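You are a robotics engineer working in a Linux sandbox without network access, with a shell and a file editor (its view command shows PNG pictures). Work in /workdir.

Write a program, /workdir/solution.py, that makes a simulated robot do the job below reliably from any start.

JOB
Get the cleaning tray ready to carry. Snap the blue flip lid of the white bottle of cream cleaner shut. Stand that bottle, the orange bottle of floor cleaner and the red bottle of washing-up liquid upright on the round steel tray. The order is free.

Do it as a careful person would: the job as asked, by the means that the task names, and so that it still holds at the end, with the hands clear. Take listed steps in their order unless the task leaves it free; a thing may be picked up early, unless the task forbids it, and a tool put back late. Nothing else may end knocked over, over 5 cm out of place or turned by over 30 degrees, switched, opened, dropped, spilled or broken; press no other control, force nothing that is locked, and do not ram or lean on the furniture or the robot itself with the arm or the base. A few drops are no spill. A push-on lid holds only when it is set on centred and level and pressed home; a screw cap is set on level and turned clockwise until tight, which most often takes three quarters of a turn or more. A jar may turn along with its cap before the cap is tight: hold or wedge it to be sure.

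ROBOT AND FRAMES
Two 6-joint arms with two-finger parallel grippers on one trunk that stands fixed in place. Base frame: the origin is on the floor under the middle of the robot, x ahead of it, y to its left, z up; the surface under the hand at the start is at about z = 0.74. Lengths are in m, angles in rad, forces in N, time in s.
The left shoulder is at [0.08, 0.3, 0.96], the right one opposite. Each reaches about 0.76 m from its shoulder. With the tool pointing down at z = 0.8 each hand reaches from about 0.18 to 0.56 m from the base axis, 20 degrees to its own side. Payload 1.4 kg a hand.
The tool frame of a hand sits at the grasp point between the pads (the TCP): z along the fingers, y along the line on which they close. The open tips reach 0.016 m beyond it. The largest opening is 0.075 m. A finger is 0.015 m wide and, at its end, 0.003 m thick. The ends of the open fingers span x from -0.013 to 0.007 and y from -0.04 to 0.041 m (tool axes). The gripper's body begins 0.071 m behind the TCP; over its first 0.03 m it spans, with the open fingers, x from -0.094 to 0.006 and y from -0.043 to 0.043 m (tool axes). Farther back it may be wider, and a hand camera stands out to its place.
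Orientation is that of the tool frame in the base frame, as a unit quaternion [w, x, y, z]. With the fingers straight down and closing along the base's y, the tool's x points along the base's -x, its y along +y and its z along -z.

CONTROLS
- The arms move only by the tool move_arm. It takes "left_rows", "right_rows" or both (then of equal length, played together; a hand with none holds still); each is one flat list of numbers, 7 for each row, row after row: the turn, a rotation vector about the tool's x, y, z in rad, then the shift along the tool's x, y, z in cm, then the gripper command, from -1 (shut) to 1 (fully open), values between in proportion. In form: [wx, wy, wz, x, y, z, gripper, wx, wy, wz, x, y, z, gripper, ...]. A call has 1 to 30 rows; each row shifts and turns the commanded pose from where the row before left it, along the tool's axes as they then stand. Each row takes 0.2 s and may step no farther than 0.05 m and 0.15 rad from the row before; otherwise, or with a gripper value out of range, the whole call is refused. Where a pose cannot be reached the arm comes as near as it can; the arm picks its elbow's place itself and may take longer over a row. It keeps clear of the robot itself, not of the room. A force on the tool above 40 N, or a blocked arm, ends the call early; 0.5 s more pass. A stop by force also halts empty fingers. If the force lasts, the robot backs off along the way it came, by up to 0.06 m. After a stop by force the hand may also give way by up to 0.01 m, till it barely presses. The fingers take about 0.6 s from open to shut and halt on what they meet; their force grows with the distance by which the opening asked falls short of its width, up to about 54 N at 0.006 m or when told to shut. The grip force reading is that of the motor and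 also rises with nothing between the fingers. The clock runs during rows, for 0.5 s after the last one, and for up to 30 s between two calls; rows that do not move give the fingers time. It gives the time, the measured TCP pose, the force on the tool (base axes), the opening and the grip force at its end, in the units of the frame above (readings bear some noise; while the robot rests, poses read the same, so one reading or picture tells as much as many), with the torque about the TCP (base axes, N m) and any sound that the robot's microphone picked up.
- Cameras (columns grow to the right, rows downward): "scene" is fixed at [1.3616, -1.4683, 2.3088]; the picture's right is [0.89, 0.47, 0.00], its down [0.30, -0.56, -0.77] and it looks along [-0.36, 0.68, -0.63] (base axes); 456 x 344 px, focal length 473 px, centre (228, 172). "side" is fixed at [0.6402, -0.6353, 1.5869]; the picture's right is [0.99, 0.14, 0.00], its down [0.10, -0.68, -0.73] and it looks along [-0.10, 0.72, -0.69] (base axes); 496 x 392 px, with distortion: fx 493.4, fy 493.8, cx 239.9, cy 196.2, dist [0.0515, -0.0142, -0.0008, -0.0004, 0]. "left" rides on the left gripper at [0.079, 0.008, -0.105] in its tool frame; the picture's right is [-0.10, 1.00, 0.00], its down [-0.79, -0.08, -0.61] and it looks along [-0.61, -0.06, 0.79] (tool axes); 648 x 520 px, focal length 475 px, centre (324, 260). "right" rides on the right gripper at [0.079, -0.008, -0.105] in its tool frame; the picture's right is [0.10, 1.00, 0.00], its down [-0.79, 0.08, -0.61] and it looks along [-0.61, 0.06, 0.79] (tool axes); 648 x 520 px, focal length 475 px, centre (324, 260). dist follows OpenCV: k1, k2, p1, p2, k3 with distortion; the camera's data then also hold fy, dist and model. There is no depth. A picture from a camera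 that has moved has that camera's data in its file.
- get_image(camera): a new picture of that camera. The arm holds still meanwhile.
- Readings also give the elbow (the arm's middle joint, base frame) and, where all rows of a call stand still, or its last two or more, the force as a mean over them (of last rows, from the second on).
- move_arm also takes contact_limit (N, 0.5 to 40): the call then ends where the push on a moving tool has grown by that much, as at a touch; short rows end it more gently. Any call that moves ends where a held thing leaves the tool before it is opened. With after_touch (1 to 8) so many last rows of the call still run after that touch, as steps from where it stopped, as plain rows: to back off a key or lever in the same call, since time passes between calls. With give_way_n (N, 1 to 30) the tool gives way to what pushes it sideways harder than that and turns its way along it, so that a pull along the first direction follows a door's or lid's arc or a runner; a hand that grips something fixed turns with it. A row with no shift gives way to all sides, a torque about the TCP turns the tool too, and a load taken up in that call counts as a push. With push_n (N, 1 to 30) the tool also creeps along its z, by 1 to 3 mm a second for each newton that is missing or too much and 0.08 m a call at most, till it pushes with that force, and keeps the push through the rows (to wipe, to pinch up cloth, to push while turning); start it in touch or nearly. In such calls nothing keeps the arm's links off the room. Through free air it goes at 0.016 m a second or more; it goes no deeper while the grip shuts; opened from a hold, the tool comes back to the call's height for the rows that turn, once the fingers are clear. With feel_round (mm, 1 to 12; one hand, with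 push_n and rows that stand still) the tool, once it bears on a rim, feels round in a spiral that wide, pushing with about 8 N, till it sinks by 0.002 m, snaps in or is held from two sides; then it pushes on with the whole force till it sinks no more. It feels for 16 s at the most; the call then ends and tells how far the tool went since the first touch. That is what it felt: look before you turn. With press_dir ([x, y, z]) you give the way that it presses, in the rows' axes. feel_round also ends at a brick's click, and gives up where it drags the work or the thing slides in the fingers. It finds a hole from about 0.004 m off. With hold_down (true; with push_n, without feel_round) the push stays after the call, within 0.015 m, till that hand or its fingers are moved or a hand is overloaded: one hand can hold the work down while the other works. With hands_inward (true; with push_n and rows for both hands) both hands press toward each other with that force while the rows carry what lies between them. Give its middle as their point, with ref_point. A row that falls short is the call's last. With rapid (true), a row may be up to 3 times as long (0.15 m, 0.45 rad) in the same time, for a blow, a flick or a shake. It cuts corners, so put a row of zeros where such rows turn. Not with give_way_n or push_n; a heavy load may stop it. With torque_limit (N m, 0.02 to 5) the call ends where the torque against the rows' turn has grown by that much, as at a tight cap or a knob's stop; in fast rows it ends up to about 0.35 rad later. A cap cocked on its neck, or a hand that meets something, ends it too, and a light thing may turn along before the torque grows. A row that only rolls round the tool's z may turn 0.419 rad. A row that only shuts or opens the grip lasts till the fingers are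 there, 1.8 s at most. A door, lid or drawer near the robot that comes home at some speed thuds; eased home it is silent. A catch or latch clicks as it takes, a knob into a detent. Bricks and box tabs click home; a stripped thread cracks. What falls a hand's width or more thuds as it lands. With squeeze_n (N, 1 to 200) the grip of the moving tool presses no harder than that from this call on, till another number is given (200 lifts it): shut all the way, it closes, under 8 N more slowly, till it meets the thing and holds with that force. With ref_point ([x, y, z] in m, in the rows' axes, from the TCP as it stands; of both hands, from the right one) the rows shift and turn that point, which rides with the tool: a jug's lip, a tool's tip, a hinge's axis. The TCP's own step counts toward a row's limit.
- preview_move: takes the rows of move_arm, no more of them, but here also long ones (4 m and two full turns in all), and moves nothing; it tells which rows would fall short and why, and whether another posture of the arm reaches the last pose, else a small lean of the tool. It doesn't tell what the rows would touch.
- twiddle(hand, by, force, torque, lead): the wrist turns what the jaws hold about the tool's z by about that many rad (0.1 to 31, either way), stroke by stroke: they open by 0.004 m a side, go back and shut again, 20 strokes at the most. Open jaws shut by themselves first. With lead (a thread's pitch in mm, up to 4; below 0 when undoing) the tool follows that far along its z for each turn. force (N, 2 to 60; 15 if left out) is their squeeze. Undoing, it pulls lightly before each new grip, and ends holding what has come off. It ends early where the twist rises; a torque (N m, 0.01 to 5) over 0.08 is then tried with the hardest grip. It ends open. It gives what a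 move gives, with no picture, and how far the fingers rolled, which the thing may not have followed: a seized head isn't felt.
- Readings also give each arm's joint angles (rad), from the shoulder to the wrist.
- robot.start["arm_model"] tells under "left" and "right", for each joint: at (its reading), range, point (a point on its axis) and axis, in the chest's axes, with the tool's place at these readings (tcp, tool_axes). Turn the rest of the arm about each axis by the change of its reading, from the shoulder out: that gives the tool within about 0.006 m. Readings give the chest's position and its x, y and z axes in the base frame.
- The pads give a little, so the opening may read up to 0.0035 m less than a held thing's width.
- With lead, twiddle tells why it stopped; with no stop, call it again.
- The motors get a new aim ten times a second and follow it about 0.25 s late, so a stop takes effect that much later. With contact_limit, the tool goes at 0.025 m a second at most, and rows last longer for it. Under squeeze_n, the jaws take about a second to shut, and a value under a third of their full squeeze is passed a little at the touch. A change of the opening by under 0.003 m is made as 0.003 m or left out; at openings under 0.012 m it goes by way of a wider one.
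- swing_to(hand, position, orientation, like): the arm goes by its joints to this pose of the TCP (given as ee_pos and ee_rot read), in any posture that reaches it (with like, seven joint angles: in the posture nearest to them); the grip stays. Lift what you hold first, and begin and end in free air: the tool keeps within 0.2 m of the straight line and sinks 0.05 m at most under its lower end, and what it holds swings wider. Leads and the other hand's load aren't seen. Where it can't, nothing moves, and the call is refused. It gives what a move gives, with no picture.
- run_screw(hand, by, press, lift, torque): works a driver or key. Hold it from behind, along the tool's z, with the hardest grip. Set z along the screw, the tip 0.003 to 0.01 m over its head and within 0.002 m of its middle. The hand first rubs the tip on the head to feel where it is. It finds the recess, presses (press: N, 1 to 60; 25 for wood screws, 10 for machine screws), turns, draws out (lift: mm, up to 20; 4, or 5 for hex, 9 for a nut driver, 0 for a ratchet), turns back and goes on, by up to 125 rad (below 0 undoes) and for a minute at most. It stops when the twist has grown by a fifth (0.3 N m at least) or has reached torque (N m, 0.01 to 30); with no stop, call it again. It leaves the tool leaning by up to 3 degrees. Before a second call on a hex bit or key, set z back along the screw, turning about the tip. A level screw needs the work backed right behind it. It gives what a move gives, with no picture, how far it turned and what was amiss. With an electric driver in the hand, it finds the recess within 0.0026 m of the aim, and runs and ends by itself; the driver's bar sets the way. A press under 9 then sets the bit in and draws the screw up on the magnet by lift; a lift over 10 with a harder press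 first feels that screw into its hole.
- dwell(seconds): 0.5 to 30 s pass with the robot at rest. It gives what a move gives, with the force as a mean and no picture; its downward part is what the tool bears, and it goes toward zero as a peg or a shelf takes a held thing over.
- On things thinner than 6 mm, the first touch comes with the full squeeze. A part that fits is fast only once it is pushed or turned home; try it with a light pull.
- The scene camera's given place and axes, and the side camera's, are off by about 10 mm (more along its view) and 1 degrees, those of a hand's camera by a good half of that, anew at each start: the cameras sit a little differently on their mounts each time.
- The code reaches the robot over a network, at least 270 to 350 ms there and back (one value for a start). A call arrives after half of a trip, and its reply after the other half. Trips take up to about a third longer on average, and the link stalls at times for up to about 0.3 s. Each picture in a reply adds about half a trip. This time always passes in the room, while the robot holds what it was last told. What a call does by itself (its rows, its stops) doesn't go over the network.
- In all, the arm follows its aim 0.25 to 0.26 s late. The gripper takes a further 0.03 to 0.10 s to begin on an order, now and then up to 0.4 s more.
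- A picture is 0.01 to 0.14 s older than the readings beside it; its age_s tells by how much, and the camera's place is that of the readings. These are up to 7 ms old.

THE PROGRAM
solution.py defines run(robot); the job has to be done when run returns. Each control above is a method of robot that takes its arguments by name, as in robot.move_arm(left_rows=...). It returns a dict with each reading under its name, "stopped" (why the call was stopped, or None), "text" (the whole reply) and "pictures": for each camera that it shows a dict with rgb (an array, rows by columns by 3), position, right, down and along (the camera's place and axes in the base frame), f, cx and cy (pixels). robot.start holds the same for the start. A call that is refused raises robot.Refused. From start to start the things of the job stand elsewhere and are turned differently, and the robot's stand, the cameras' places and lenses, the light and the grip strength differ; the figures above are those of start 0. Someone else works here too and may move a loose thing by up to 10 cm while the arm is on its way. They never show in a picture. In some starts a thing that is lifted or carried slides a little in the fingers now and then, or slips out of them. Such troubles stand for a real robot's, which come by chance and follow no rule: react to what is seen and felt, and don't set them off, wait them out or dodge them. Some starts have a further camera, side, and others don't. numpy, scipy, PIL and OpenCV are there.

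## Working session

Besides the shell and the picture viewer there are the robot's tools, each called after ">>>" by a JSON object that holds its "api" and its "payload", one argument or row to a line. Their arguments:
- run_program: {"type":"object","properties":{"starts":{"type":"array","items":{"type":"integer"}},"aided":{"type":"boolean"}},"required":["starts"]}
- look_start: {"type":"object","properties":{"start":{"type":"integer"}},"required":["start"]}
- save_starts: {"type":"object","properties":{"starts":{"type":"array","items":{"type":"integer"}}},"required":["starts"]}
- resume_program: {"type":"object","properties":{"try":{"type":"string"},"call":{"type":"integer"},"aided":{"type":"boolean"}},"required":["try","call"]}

Start 0 reads:
time_s: 0.0
left_ee_pos: [0.3944, 0.2994, 0.891]
left_ee_rot: [-0.005, 0.005, 1.0, 0.004]
left_ft_force: [0.3, -0.7, -0.7]
left_ft_torque: [0.02, -0.01, 0.0]
left_finger_gap: 0.075
left_gripper_force: 0.0
left_joint angles: [0.007, 0.461, 0.0, 1.614, 1.079, 1.58, -0.003]
left_elbow: [0.197, 0.2989, 1.1959]
right_ee_pos: [0.3978, -0.2995, 0.8842]
right_ee_rot: [0.001, -0.004, 1.0, -0.003]
right_ft_force: [-0.5, 0.3, 0.3]
right_ft_torque: [-0.03, -0.03, 0.01]
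right_finger_gap: 0.075
right_gripper_force: 0.1
right_joint angles: [0.005, 0.468, 0.0, 1.628, 1.042, 1.578, -0.003]
right_elbow: [0.1988, -0.2989, 1.196]
chest position: [0.0001, -0.0001, 0.9601]
chest axes: [[1.0, 0.0, 0.0], [0.0, 1.0, 0.0], [0.0, 0.0, 1.0]]
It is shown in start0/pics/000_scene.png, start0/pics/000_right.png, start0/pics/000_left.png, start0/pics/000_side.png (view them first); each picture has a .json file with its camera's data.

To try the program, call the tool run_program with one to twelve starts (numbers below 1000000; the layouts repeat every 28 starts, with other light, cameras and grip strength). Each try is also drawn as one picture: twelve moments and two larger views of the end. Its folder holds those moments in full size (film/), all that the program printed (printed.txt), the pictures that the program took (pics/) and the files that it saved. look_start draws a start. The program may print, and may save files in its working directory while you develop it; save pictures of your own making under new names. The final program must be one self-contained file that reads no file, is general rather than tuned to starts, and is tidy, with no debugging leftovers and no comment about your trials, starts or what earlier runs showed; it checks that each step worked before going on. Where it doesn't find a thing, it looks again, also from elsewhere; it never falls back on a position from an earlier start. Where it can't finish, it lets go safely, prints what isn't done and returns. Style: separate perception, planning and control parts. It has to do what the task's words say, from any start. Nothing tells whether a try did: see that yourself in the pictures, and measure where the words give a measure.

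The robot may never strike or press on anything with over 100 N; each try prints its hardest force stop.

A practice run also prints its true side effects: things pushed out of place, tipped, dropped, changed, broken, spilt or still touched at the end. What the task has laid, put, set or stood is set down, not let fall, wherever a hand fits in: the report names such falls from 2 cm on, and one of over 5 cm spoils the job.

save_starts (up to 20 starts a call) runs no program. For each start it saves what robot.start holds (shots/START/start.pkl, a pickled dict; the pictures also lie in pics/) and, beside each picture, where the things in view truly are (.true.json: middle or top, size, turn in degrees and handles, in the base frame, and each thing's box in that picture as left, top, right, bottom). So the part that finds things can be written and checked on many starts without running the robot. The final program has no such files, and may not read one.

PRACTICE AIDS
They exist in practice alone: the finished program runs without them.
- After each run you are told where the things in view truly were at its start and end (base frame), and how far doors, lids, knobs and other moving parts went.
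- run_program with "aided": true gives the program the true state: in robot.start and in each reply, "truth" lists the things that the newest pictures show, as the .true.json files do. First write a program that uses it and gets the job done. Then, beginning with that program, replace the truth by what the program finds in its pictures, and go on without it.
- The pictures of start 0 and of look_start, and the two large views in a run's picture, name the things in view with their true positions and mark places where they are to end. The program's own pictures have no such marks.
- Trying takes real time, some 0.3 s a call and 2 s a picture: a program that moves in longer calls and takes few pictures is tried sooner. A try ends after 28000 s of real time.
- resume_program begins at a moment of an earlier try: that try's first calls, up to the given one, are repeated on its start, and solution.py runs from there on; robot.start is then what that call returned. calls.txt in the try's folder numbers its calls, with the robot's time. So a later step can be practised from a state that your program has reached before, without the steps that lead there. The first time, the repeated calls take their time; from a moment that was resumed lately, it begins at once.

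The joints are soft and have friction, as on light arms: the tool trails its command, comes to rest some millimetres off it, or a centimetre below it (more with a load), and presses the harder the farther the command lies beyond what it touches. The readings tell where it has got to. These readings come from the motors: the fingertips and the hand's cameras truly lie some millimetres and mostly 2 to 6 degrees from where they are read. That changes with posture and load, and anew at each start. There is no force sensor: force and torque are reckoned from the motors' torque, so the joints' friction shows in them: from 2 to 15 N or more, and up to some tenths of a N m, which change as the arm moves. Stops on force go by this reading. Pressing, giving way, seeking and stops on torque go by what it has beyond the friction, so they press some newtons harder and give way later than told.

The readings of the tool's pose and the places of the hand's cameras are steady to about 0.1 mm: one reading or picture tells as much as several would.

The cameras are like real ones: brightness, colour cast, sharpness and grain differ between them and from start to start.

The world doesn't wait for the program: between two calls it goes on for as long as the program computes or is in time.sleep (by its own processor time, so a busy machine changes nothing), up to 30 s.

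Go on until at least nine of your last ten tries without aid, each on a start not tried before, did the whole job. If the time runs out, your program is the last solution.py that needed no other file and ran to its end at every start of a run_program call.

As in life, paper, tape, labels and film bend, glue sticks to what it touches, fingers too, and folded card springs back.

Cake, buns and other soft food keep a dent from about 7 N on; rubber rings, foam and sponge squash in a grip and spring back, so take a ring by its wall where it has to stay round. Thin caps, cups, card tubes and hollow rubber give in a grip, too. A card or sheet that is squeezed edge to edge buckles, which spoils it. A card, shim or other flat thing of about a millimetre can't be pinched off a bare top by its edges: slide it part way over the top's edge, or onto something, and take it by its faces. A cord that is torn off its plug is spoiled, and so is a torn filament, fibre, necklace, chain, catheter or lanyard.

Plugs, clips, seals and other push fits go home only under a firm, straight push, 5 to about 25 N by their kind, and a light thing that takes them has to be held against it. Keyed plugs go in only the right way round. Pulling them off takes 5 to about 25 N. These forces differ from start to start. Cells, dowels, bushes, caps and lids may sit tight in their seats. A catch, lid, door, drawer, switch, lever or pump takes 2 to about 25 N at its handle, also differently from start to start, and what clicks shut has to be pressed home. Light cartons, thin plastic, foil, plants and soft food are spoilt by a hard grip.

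```bash
cd /workdir; ls -laR . | head -50; nproc; free -g; python3 -c "import cv2, numpy, scipy; print(cv2.__version__, numpy.__version__, scipy.__version__)"; pip list 2>/dev/null
```

```text
.:
total 16
drwxr-xr-x  4 agent agent 4096 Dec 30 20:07 .
drwxr-xr-x 22 root  root  4096 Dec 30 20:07 ..
drwxr-xr-x  2 agent agent 4096 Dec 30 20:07 pics
drwxr-xr-x  3 agent agent 4096 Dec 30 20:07 start0

./pics:
total 8
drwxr-xr-x 2 agent agent 4096 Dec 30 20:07 .
drwxr-xr-x 4 agent agent 4096 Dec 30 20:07 ..

./start0:
total 12
drwxr-xr-x 3 agent agent 4096 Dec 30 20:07 .
drwxr-xr-x 4 agent agent 4096 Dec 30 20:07 ..
drwxr-xr-x 2 agent agent 4096 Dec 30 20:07 pics

./start0/pics:
total 1392
drwxr-xr-x 2 agent agent   4096 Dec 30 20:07 .
drwxr-xr-x 3 agent agent   4096 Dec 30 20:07 ..
-rw-r--r-- 1 agent agent    195 Jan  1  1970 000_left.json
-rw-r--r-- 1 agent agent 444946 Jan  1  1970 000_left.png
-rw-r--r-- 1 agent agent    198 Jan  1  1970 000_right.json
-rw-r--r-- 1 agent agent 381915 Jan  1  1970 000_right.png
-rw-r--r-- 1 agent agent    198 Jan  1  1970 000_scene.json
-rw-r--r-- 1 agent agent 245327 Jan  1  1970 000_scene.png
-rw-r--r-- 1 agent agent    278 Jan  1  1970 000_side.json
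-rw-r--r-- 1 agent agent 321416 Jan  1  1970 000_side.png
2
               total        used        free      shared  buff/cache   available
Mem:               3           0           3           0           0           3
Swap:              0           0           0
4.12.0 2.3.5 1.16.1
```

View /workdir/start0/pics/000_scene.png

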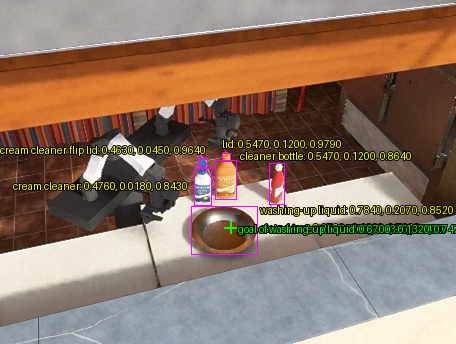

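View /workdir/start0/pics/000_side.png

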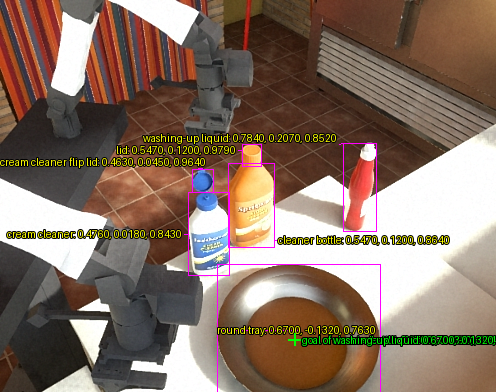

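View /workdir/start0/pics/000_left.png

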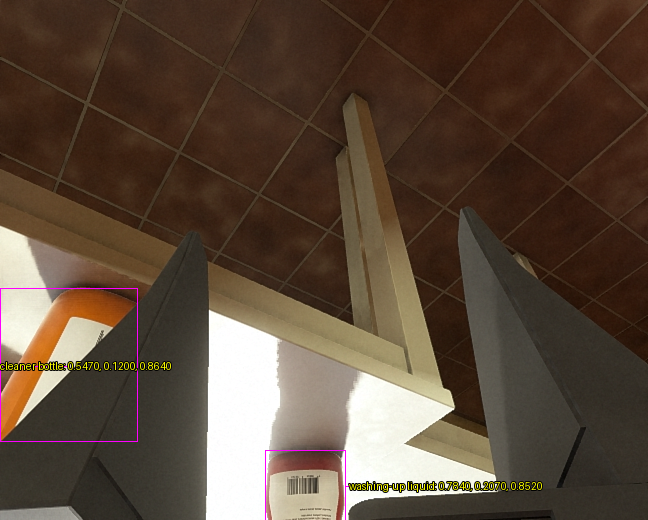

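View /workdir/start0/pics/000_right.png

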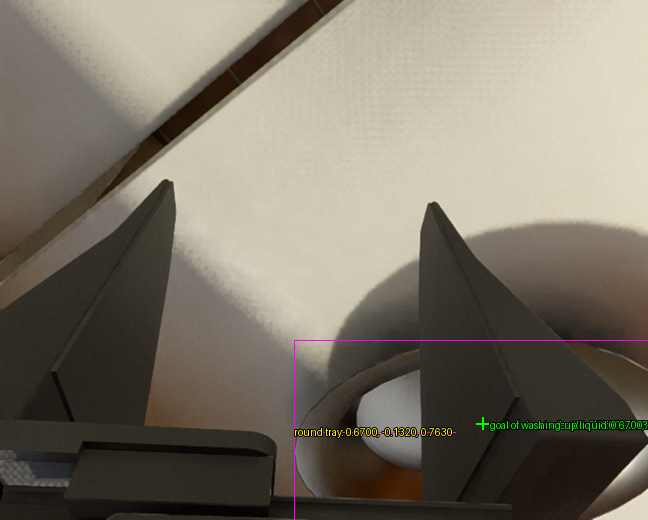

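>>> {"api": "save_starts", "payload": {
  "starts": [0,1,2,3,4,5,6,7,8,9,10,11,12,13,14,15,16,17,18,19]
}}

```text
shots/0: start.pkl, pics/000_scene.true.json, pics/000_right.true.json, pics/000_left.true.json, pics/000_side.true.json
shots/1: start.pkl, pics/000_scene.true.json, pics/000_right.true.json, pics/000_left.true.json, pics/000_side.true.json
shots/2: start.pkl, pics/000_scene.true.json, pics/000_right.true.json, pics/000_left.true.json, pics/000_side.true.json
shots/3: start.pkl, pics/000_scene.true.json, pics/000_right.true.json, pics/000_left.true.json, pics/000_side.true.json
shots/4: start.pkl, pics/000_scene.true.json, pics/000_right.true.json, pics/000_left.true.json, pics/000_side.true.json
shots/5: start.pkl, pics/000_scene.true.json, pics/000_right.true.json, pics/000_left.true.json, pics/000_side.true.json
shots/6: start.pkl, pics/000_scene.true.json, pics/000_right.true.json, pics/000_left.true.json, pics/000_side.true.json
shots/7: start.pkl, pics/000_scene.true.json, pics/000_right.true.json, pics/000_left.true.json, pics/000_side.true.json
shots/8: start.pkl, pics/000_scene.true.json, pics/000_right.true.json, pics/000_left.true.json, pics/000_side.true.json
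shots/9: start.pkl, pics/000_scene.true.json, pics/000_right.true.json, pics/000_left.true.json, pics/000_side.true.json
shots/10: start.pkl, pics/000_scene.true.json, pics/000_right.true.json, pics/000_left.true.json, pics/000_side.true.json
shots/11: start.pkl, pics/000_scene.true.json, pics/000_right.true.json, pics/000_left.true.json, pics/000_side.true.json
shots/12: start.pkl, pics/000_scene.true.json, pics/000_right.true.json, pics/000_left.true.json, pics/000_side.true.json
shots/13: start.pkl, pics/000_scene.true.json, pics/000_right.true.json, pics/000_left.true.json, pics/000_side.true.json
shots/14: start.pkl, pics/000_scene.true.json, pics/000_right.true.json, pics/000_left.true.json, pics/000_side.true.json
shots/15: start.pkl, pics/000_scene.true.json, pics/000_right.true.json, pics/000_left.true.json, pics/000_side.true.json
shots/16: start.pkl, pics/000_scene.true.json, pics/000_right.true.json, pics/000_left.true.json, pics/000_side.true.json
shots/17: start.pkl, pics/000_scene.true.json, pics/000_right.true.json, pics/000_left.true.json, pics/000_side.true.json
shots/18: start.pkl, pics/000_scene.true.json, pics/000_right.true.json, pics/000_left.true.json, pics/000_side.true.json
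shots/19: start.pkl, pics/000_scene.true.json, pics/000_right.true.json, pics/000_left.true.json, pics/000_side.true.json
```

```bash
cd /workdir; cat start0/pics/*.json
```

```text
{"position": [0.317, 0.3073, 0.9968], "right": [0.109, 0.994, 0.0083], "down": [0.792, -0.0919, 0.6035], "along": [0.6006, -0.0593, -0.7974], "f": 474.9, "cx": 324.0, "cy": 260.0, "age_s": 0.021}{"position": [0.3189, -0.3073, 0.989], "right": [-0.1057, 0.9943, -0.0073], "down": [0.7844, 0.0879, 0.614], "along": [0.6112, 0.0591, -0.7892], "f": 474.9, "cx": 324.0, "cy": 260.0, "age_s": 0.035}{"position": [1.3616, -1.4683, 2.3088], "right": [0.8851, 0.4653, 0.0], "down": [0.2952, -0.5615, -0.7731], "along": [-0.3597, 0.6843, -0.6343], "f": 472.6, "cx": 228.0, "cy": 172.0, "age_s": 0.038}{"position": [0.6402, -0.6353, 1.5869], "right": [0.9895, 0.1442, 0.0], "down": [0.0993, -0.6811, -0.7255], "along": [-0.1046, 0.7179, -0.6883], "f": 493.4, "cx": 239.9, "cy": 196.2, "fy": 493.8, "dist": [0.0515, -0.0142, -0.0008, -0.0004, 0], "model": "radial", "age_s": 0.046}
```

>>> {"api": "save_starts", "payload": {
  "starts": [20,21,22,23,24,25,26,27,28,29,30,31,32,33,34,35,36,37,38,39]
}}

```text
shots/20: start.pkl, pics/000_scene.true.json, pics/000_right.true.json, pics/000_left.true.json, pics/000_side.true.json
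shots/21: start.pkl, pics/000_scene.true.json, pics/000_right.true.json, pics/000_left.true.json, pics/000_side.true.json
shots/22: start.pkl, pics/000_scene.true.json, pics/000_right.true.json, pics/000_left.true.json, pics/000_side.true.json
shots/23: start.pkl, pics/000_scene.true.json, pics/000_right.true.json, pics/000_left.true.json, pics/000_side.true.json
shots/24: start.pkl, pics/000_scene.true.json, pics/000_right.true.json, pics/000_left.true.json, pics/000_side.true.json
shots/25: start.pkl, pics/000_scene.true.json, pics/000_right.true.json, pics/000_left.true.json, pics/000_side.true.json
shots/26: start.pkl, pics/000_scene.true.json, pics/000_right.true.json, pics/000_left.true.json, pics/000_side.true.json
shots/27: start.pkl, pics/000_scene.true.json, pics/000_right.true.json, pics/000_left.true.json, pics/000_side.true.json
shots/28: start.pkl, pics/000_scene.true.json, pics/000_right.true.json, pics/000_left.true.json, pics/000_side.true.json
shots/29: start.pkl, pics/000_scene.true.json, pics/000_right.true.json, pics/000_left.true.json, pics/000_side.true.json
shots/30: start.pkl, pics/000_scene.true.json, pics/000_right.true.json, pics/000_left.true.json, pics/000_side.true.json
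shots/31: start.pkl, pics/000_scene.true.json, pics/000_right.true.json, pics/000_left.true.json, pics/000_side.true.json
shots/32: start.pkl, pics/000_scene.true.json, pics/000_right.true.json, pics/000_left.true.json, pics/000_side.true.json
shots/33: start.pkl, pics/000_scene.true.json, pics/000_right.true.json, pics/000_left.true.json, pics/000_side.true.json
shots/34: start.pkl, pics/000_scene.true.json, pics/000_right.true.json, pics/000_left.true.json, pics/000_side.true.json
shots/35: start.pkl, pics/000_scene.true.json, pics/000_right.true.json, pics/000_left.true.json, pics/000_side.true.json
shots/36: start.pkl, pics/000_scene.true.json, pics/000_right.true.json, pics/000_left.true.json, pics/000_side.true.json
shots/37: start.pkl, pics/000_scene.true.json, pics/000_right.true.json, pics/000_left.true.json, pics/000_side.true.json
shots/38: start.pkl, pics/000_scene.true.json, pics/000_right.true.json, pics/000_left.true.json, pics/000_side.true.json
shots/39: start.pkl, pics/000_scene.true.json, pics/000_right.true.json, pics/000_left.true.json, pics/000_side.true.json
```

```bash
cd /workdir; ls shots/0 shots/0/pics; cat shots/0/pics/000_scene.true.json; echo; cat shots/0/pics/000_left.true.json; python3 -c "
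import pickle
d=pickle.load(open('shots/0/start.pkl','rb'))
for k,v in d.items():
    if k=='pictures':
        for c,p in v.items(): print(c,{a:(b if a!='rgb' else b.shape) for a,b in p.items()})
    else: print(k,':',v)
"
```

```text
shots/0:
pics
start.pkl

shots/0/pics:
000_left.json
000_left.png
000_left.true.json
000_right.json
000_right.png
000_right.true.json
000_scene.json
000_scene.png
000_scene.true.json
000_side.json
000_side.png
000_side.true.json
{"time_s": 0.0, "things": [{"name": "cream cleaner flip lid", "centre": [0.463, 0.045, 0.964], "handles": [[0.461, 0.049, 0.986]], "moves": "turns", "axis": [-0.91, -0.42, 0.0], "pivot": [0.467, 0.036, 0.947], "now": 110.0, "shut_open": [0.0, 150.0], "box": [198, 158, 207, 167]}, {"name": "cream cleaner", "centre": [0.476, 0.018, 0.843], "size": [0.08, 0.046, 0.205], "yaw": 25.0, "tilt": 0, "foot_top_z": [0.74, 0.945], "box": [194, 168, 211, 205]}, {"name": "round tray", "centre": [0.67, -0.132, 0.763], "size": [0.3, 0.285, 0.046], "yaw": -62.0, "tilt": 0, "foot_top_z": [0.74, 0.786], "box": [191, 206, 257, 254]}, {"name": "cleaner bottle", "centre": [0.547, 0.12, 0.864], "size": [0.1, 0.062, 0.248], "yaw": 38.0, "tilt": 0, "foot_top_z": [0.74, 0.988], "box": [215, 160, 236, 199]}, {"name": "washing-up liquid", "centre": [0.784, 0.207, 0.852], "size": [0.078, 0.05, 0.225], "yaw": 82.0, "tilt": 0, "foot_top_z": [0.74, 0.965], "box": [269, 163, 284, 204]}, {"name": "lid", "centre": [0.547, 0.12, 0.979], "size": [0.04, 0.04, 0.024], "yaw": 38.0, "tilt": 0, "foot_top_z": [0.967, 0.991], "box": [222, 153, 230, 161]}]}
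{"time_s": 0.0, "things": [{"name": "cream cleaner flip lid", "centre": [0.463, 0.045, 0.964], "handles": [[0.461, 0.049, 0.986]], "moves": "turns", "axis": [-0.91, -0.42, 0.0], "pivot": [0.467, 0.036, 0.947], "now": 110.0, "shut_open": [0.0, 150.0]}, {"name": "cream cleaner", "centre": [0.476, 0.018, 0.843], "size": [0.08, 0.046, 0.205], "yaw": 25.0, "tilt": 0, "foot_top_z": [0.74, 0.945]}, {"name": "round tray", "centre": [0.67, -0.132, 0.763], "size": [0.3, 0.285, 0.046], "yaw": -62.0, "tilt": 0, "foot_top_z": [0.74, 0.786]}, {"name": "cleaner bottle", "centre": [0.547, 0.12, 0.864], "size": [0.1, 0.062, 0.248], "yaw": 38.0, "tilt": 0, "foot_top_z": [0.74, 0.988], "box": [0, 288, 137, 441]}, {"name": "washing-up liquid", "centre": [0.784, 0.207, 0.852], "size": [0.078, 0.05, 0.225], "yaw": 82.0, "tilt": 0, "foot_top_z": [0.74, 0.965], "box": [265, 450, 345, 520]}, {"name": "lid", "centre": [0.547, 0.12, 0.979], "size": [0.04, 0.04, 0.024], "yaw": 38.0, "tilt": 0, "foot_top_z": [0.967, 0.991]}]}stopped : None
text : time_s: 0.0
left_ee_pos: [0.3944, 0.2994, 0.891]
left_ee_rot: [-0.005, 0.005, 1.0, 0.004]
left_ft_force: [0.3, -0.7, -0.7]
left_ft_torque: [0.02, -0.01, 0.0]
left_finger_gap: 0.075
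left_gripper_force: 0.0
left_joint angles: [0.007, 0.461, 0.0, 1.614, 1.079, 1.58, -0.003]
left_elbow: [0.197, 0.2989, 1.1959]
right_ee_pos: [0.3978, -0.2995, 0.8842]
right_ee_rot: [0.001, -0.004, 1.0, -0.003]
right_ft_force: [-0.5, 0.3, 0.3]
right_ft_torque: [-0.03, -0.03, 0.01]
right_finger_gap: 0.075
right_gripper_force: 0.1
right_joint angles: [0.005, 0.468, 0.0, 1.628, 1.042, 1.578, -0.003]
right_elbow: [0.1988, -0.2989, 1.196]
chest position: [0.0001, -0.0001, 0.9601]
chest axes: [[1.0, 0.0, 0.0], [0.0, 1.0, 0.0], [0.0, 0.0, 1.0]]
time_s : 0.0
left_ee_pos : [0.3944, 0.2994, 0.891]
left_ee_rot : [-0.005, 0.005, 1.0, 0.004]
left_ft_force : [0.3, -0.7, -0.7]
left_ft_torque : [0.02, -0.01, 0.0]
left_finger_gap : 0.075
left_gripper_force : 0.0
left_joint angles : [0.007, 0.461, 0.0, 1.614, 1.079, 1.58, -0.003]
left_elbow : [0.197, 0.2989, 1.1959]
right_ee_pos : [0.3978, -0.2995, 0.8842]
right_ee_rot : [0.001, -0.004, 1.0, -0.003]
right_ft_force : [-0.5, 0.3, 0.3]
right_ft_torque : [-0.03, -0.03, 0.01]
right_finger_gap : 0.075
right_gripper_force : 0.1
right_joint angles : [0.005, 0.468, 0.0, 1.628, 1.042, 1.578, -0.003]
right_elbow : [0.1988, -0.2989, 1.196]
chest position : [0.0001, -0.0001, 0.9601]
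chest axes : [[1.0, 0.0, 0.0], [0.0, 1.0, 0.0], [0.0, 0.0, 1.0]]
scene {'position': array([ 1.3616, -1.4683,  2.3088]), 'right': array([0.8851, 0.4653, 0.    ]), 'down': array([ 0.2952, -0.5615, -0.7731]), 'along': array([-0.3597,  0.6843, -0.6343]), 'f': 472.6, 'cx': 228.0, 'cy': 172.0, 'age_s': 0.038, 'rgb': (344, 456, 3)}
right {'position': array([ 0.3189, -0.3073,  0.989 ]), 'right': array([-0.1057,  0.9943, -0.0073]), 'down': array([0.7844, 0.0879, 0.614 ]), 'along': array([ 0.6112,  0.0591, -0.7892]), 'f': 474.9, 'cx': 324.0, 'cy': 260.0, 'age_s': 0.035, 'rgb': (520, 648, 3)}
left {'position': array([0.317 , 0.3073, 0.9968]), 'right': array([0.109 , 0.994 , 0.0083]), 'down': array([ 0.792 , -0.0919,  0.6035]), 'along': array([ 0.6006, -0.0593, -0.7974]), 'f': 474.9, 'cx': 324.0, 'cy': 260.0, 'age_s': 0.021, 'rgb': (520, 648, 3)}
side {'position': array([ 0.6402, -0.6353,  1.5869]), 'right': array([0.9895, 0.1442, 0.    ]), 'down': array([ 0.0993, -0.6811, -0.7255]), 'along': array([-0.1046,  0.7179, -0.6883]), 'f': 493.4, 'cx': 239.9, 'cy': 196.2, 'fy': 493.8, 'dist': array([ 0.0515, -0.0142, -0.0008, -0.0004,  0.    ]), 'model': 'radial', 'age_s': 0.046, 'rgb': (392, 496, 3)}
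arm_model : {'left': {'at': [0.00663, 0.46077, 0.0, 1.61391, 1.07809, 1.57987, -0.00367], 'range': [[-2.58309, 3.01942], [-1.53589, 2.05949], [0.0, 0.0], [0.03491, 3.05433], [-1.53589, 1.53589], [0.03491, 3.10669], [-2.05949, 2.05949]], 'point': [[0.06, 0.3, -0.0409], [0.08, 0.2998, 0.0], [0.08, 0.2998, 0.0], [0.1974, 0.2991, 0.2365], [0.4409, 0.2975, 0.1707], [0.4796, 0.2972, 0.0963], [0.4397, 0.2978, 0.0614]], 'axis': [[0.0, 0.0, -1.0], [0.0066, 1.0, 0.0], [0.0, 0.0, 0.0], [0.0066, 1.0, 0.0], [0.0066, 1.0, 0.0], [0.9999, -0.0066, -0.0112], [0.0111, -0.0091, 0.9999]], 'slides': [False, False, False, False, False, False, False], 'tcp': [0.3942, 0.2995, -0.0691], 'tool_axes': [[-0.9999, 0.0102, 0.0112], [0.0103, 0.9999, 0.009], [-0.0111, 0.0091, -0.9999]]}, 'right': {'at': [0.00559, 0.4681, 0.0, 1.62839, 1.04283, 1.5783, -0.00401], 'range': [[-2.58309, 3.01942], [-1.53589, 2.05949], [0.0, 0.0], [0.03491, 3.05433], [-1.53589, 1.53589], [0.03491, 3.10669], [-2.05949, 2.05949]], 'point': [[0.06, -0.3, -0.0409], [0.08, -0.2999, 0.0], [0.08, -0.2999, 0.0], [0.1991, -0.2992, 0.2356], [0.4411, -0.2979, 0.1646], [0.4808, -0.2977, 0.0906], [0.4414, -0.2981, 0.0553]], 'axis': [[0.0, 0.0, 1.0], [-0.0056, 1.0, 0.0], [0.0, 0.0, 0.0], [-0.0056, 1.0, 0.0], [-0.0056, 1.0, 0.0], [-1.0, -0.0056, -0.0023], [0.0023, -0.0074, -1.0]], 'slides': [False, False, False, False, False, False, False], 'tcp': [0.3977, -0.2995, -0.0758], 'tool_axes': [[-1.0, -0.0096, -0.0022], [-0.0095, 0.9999, -0.0074], [0.0023, -0.0074, -1.0]]}}
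```

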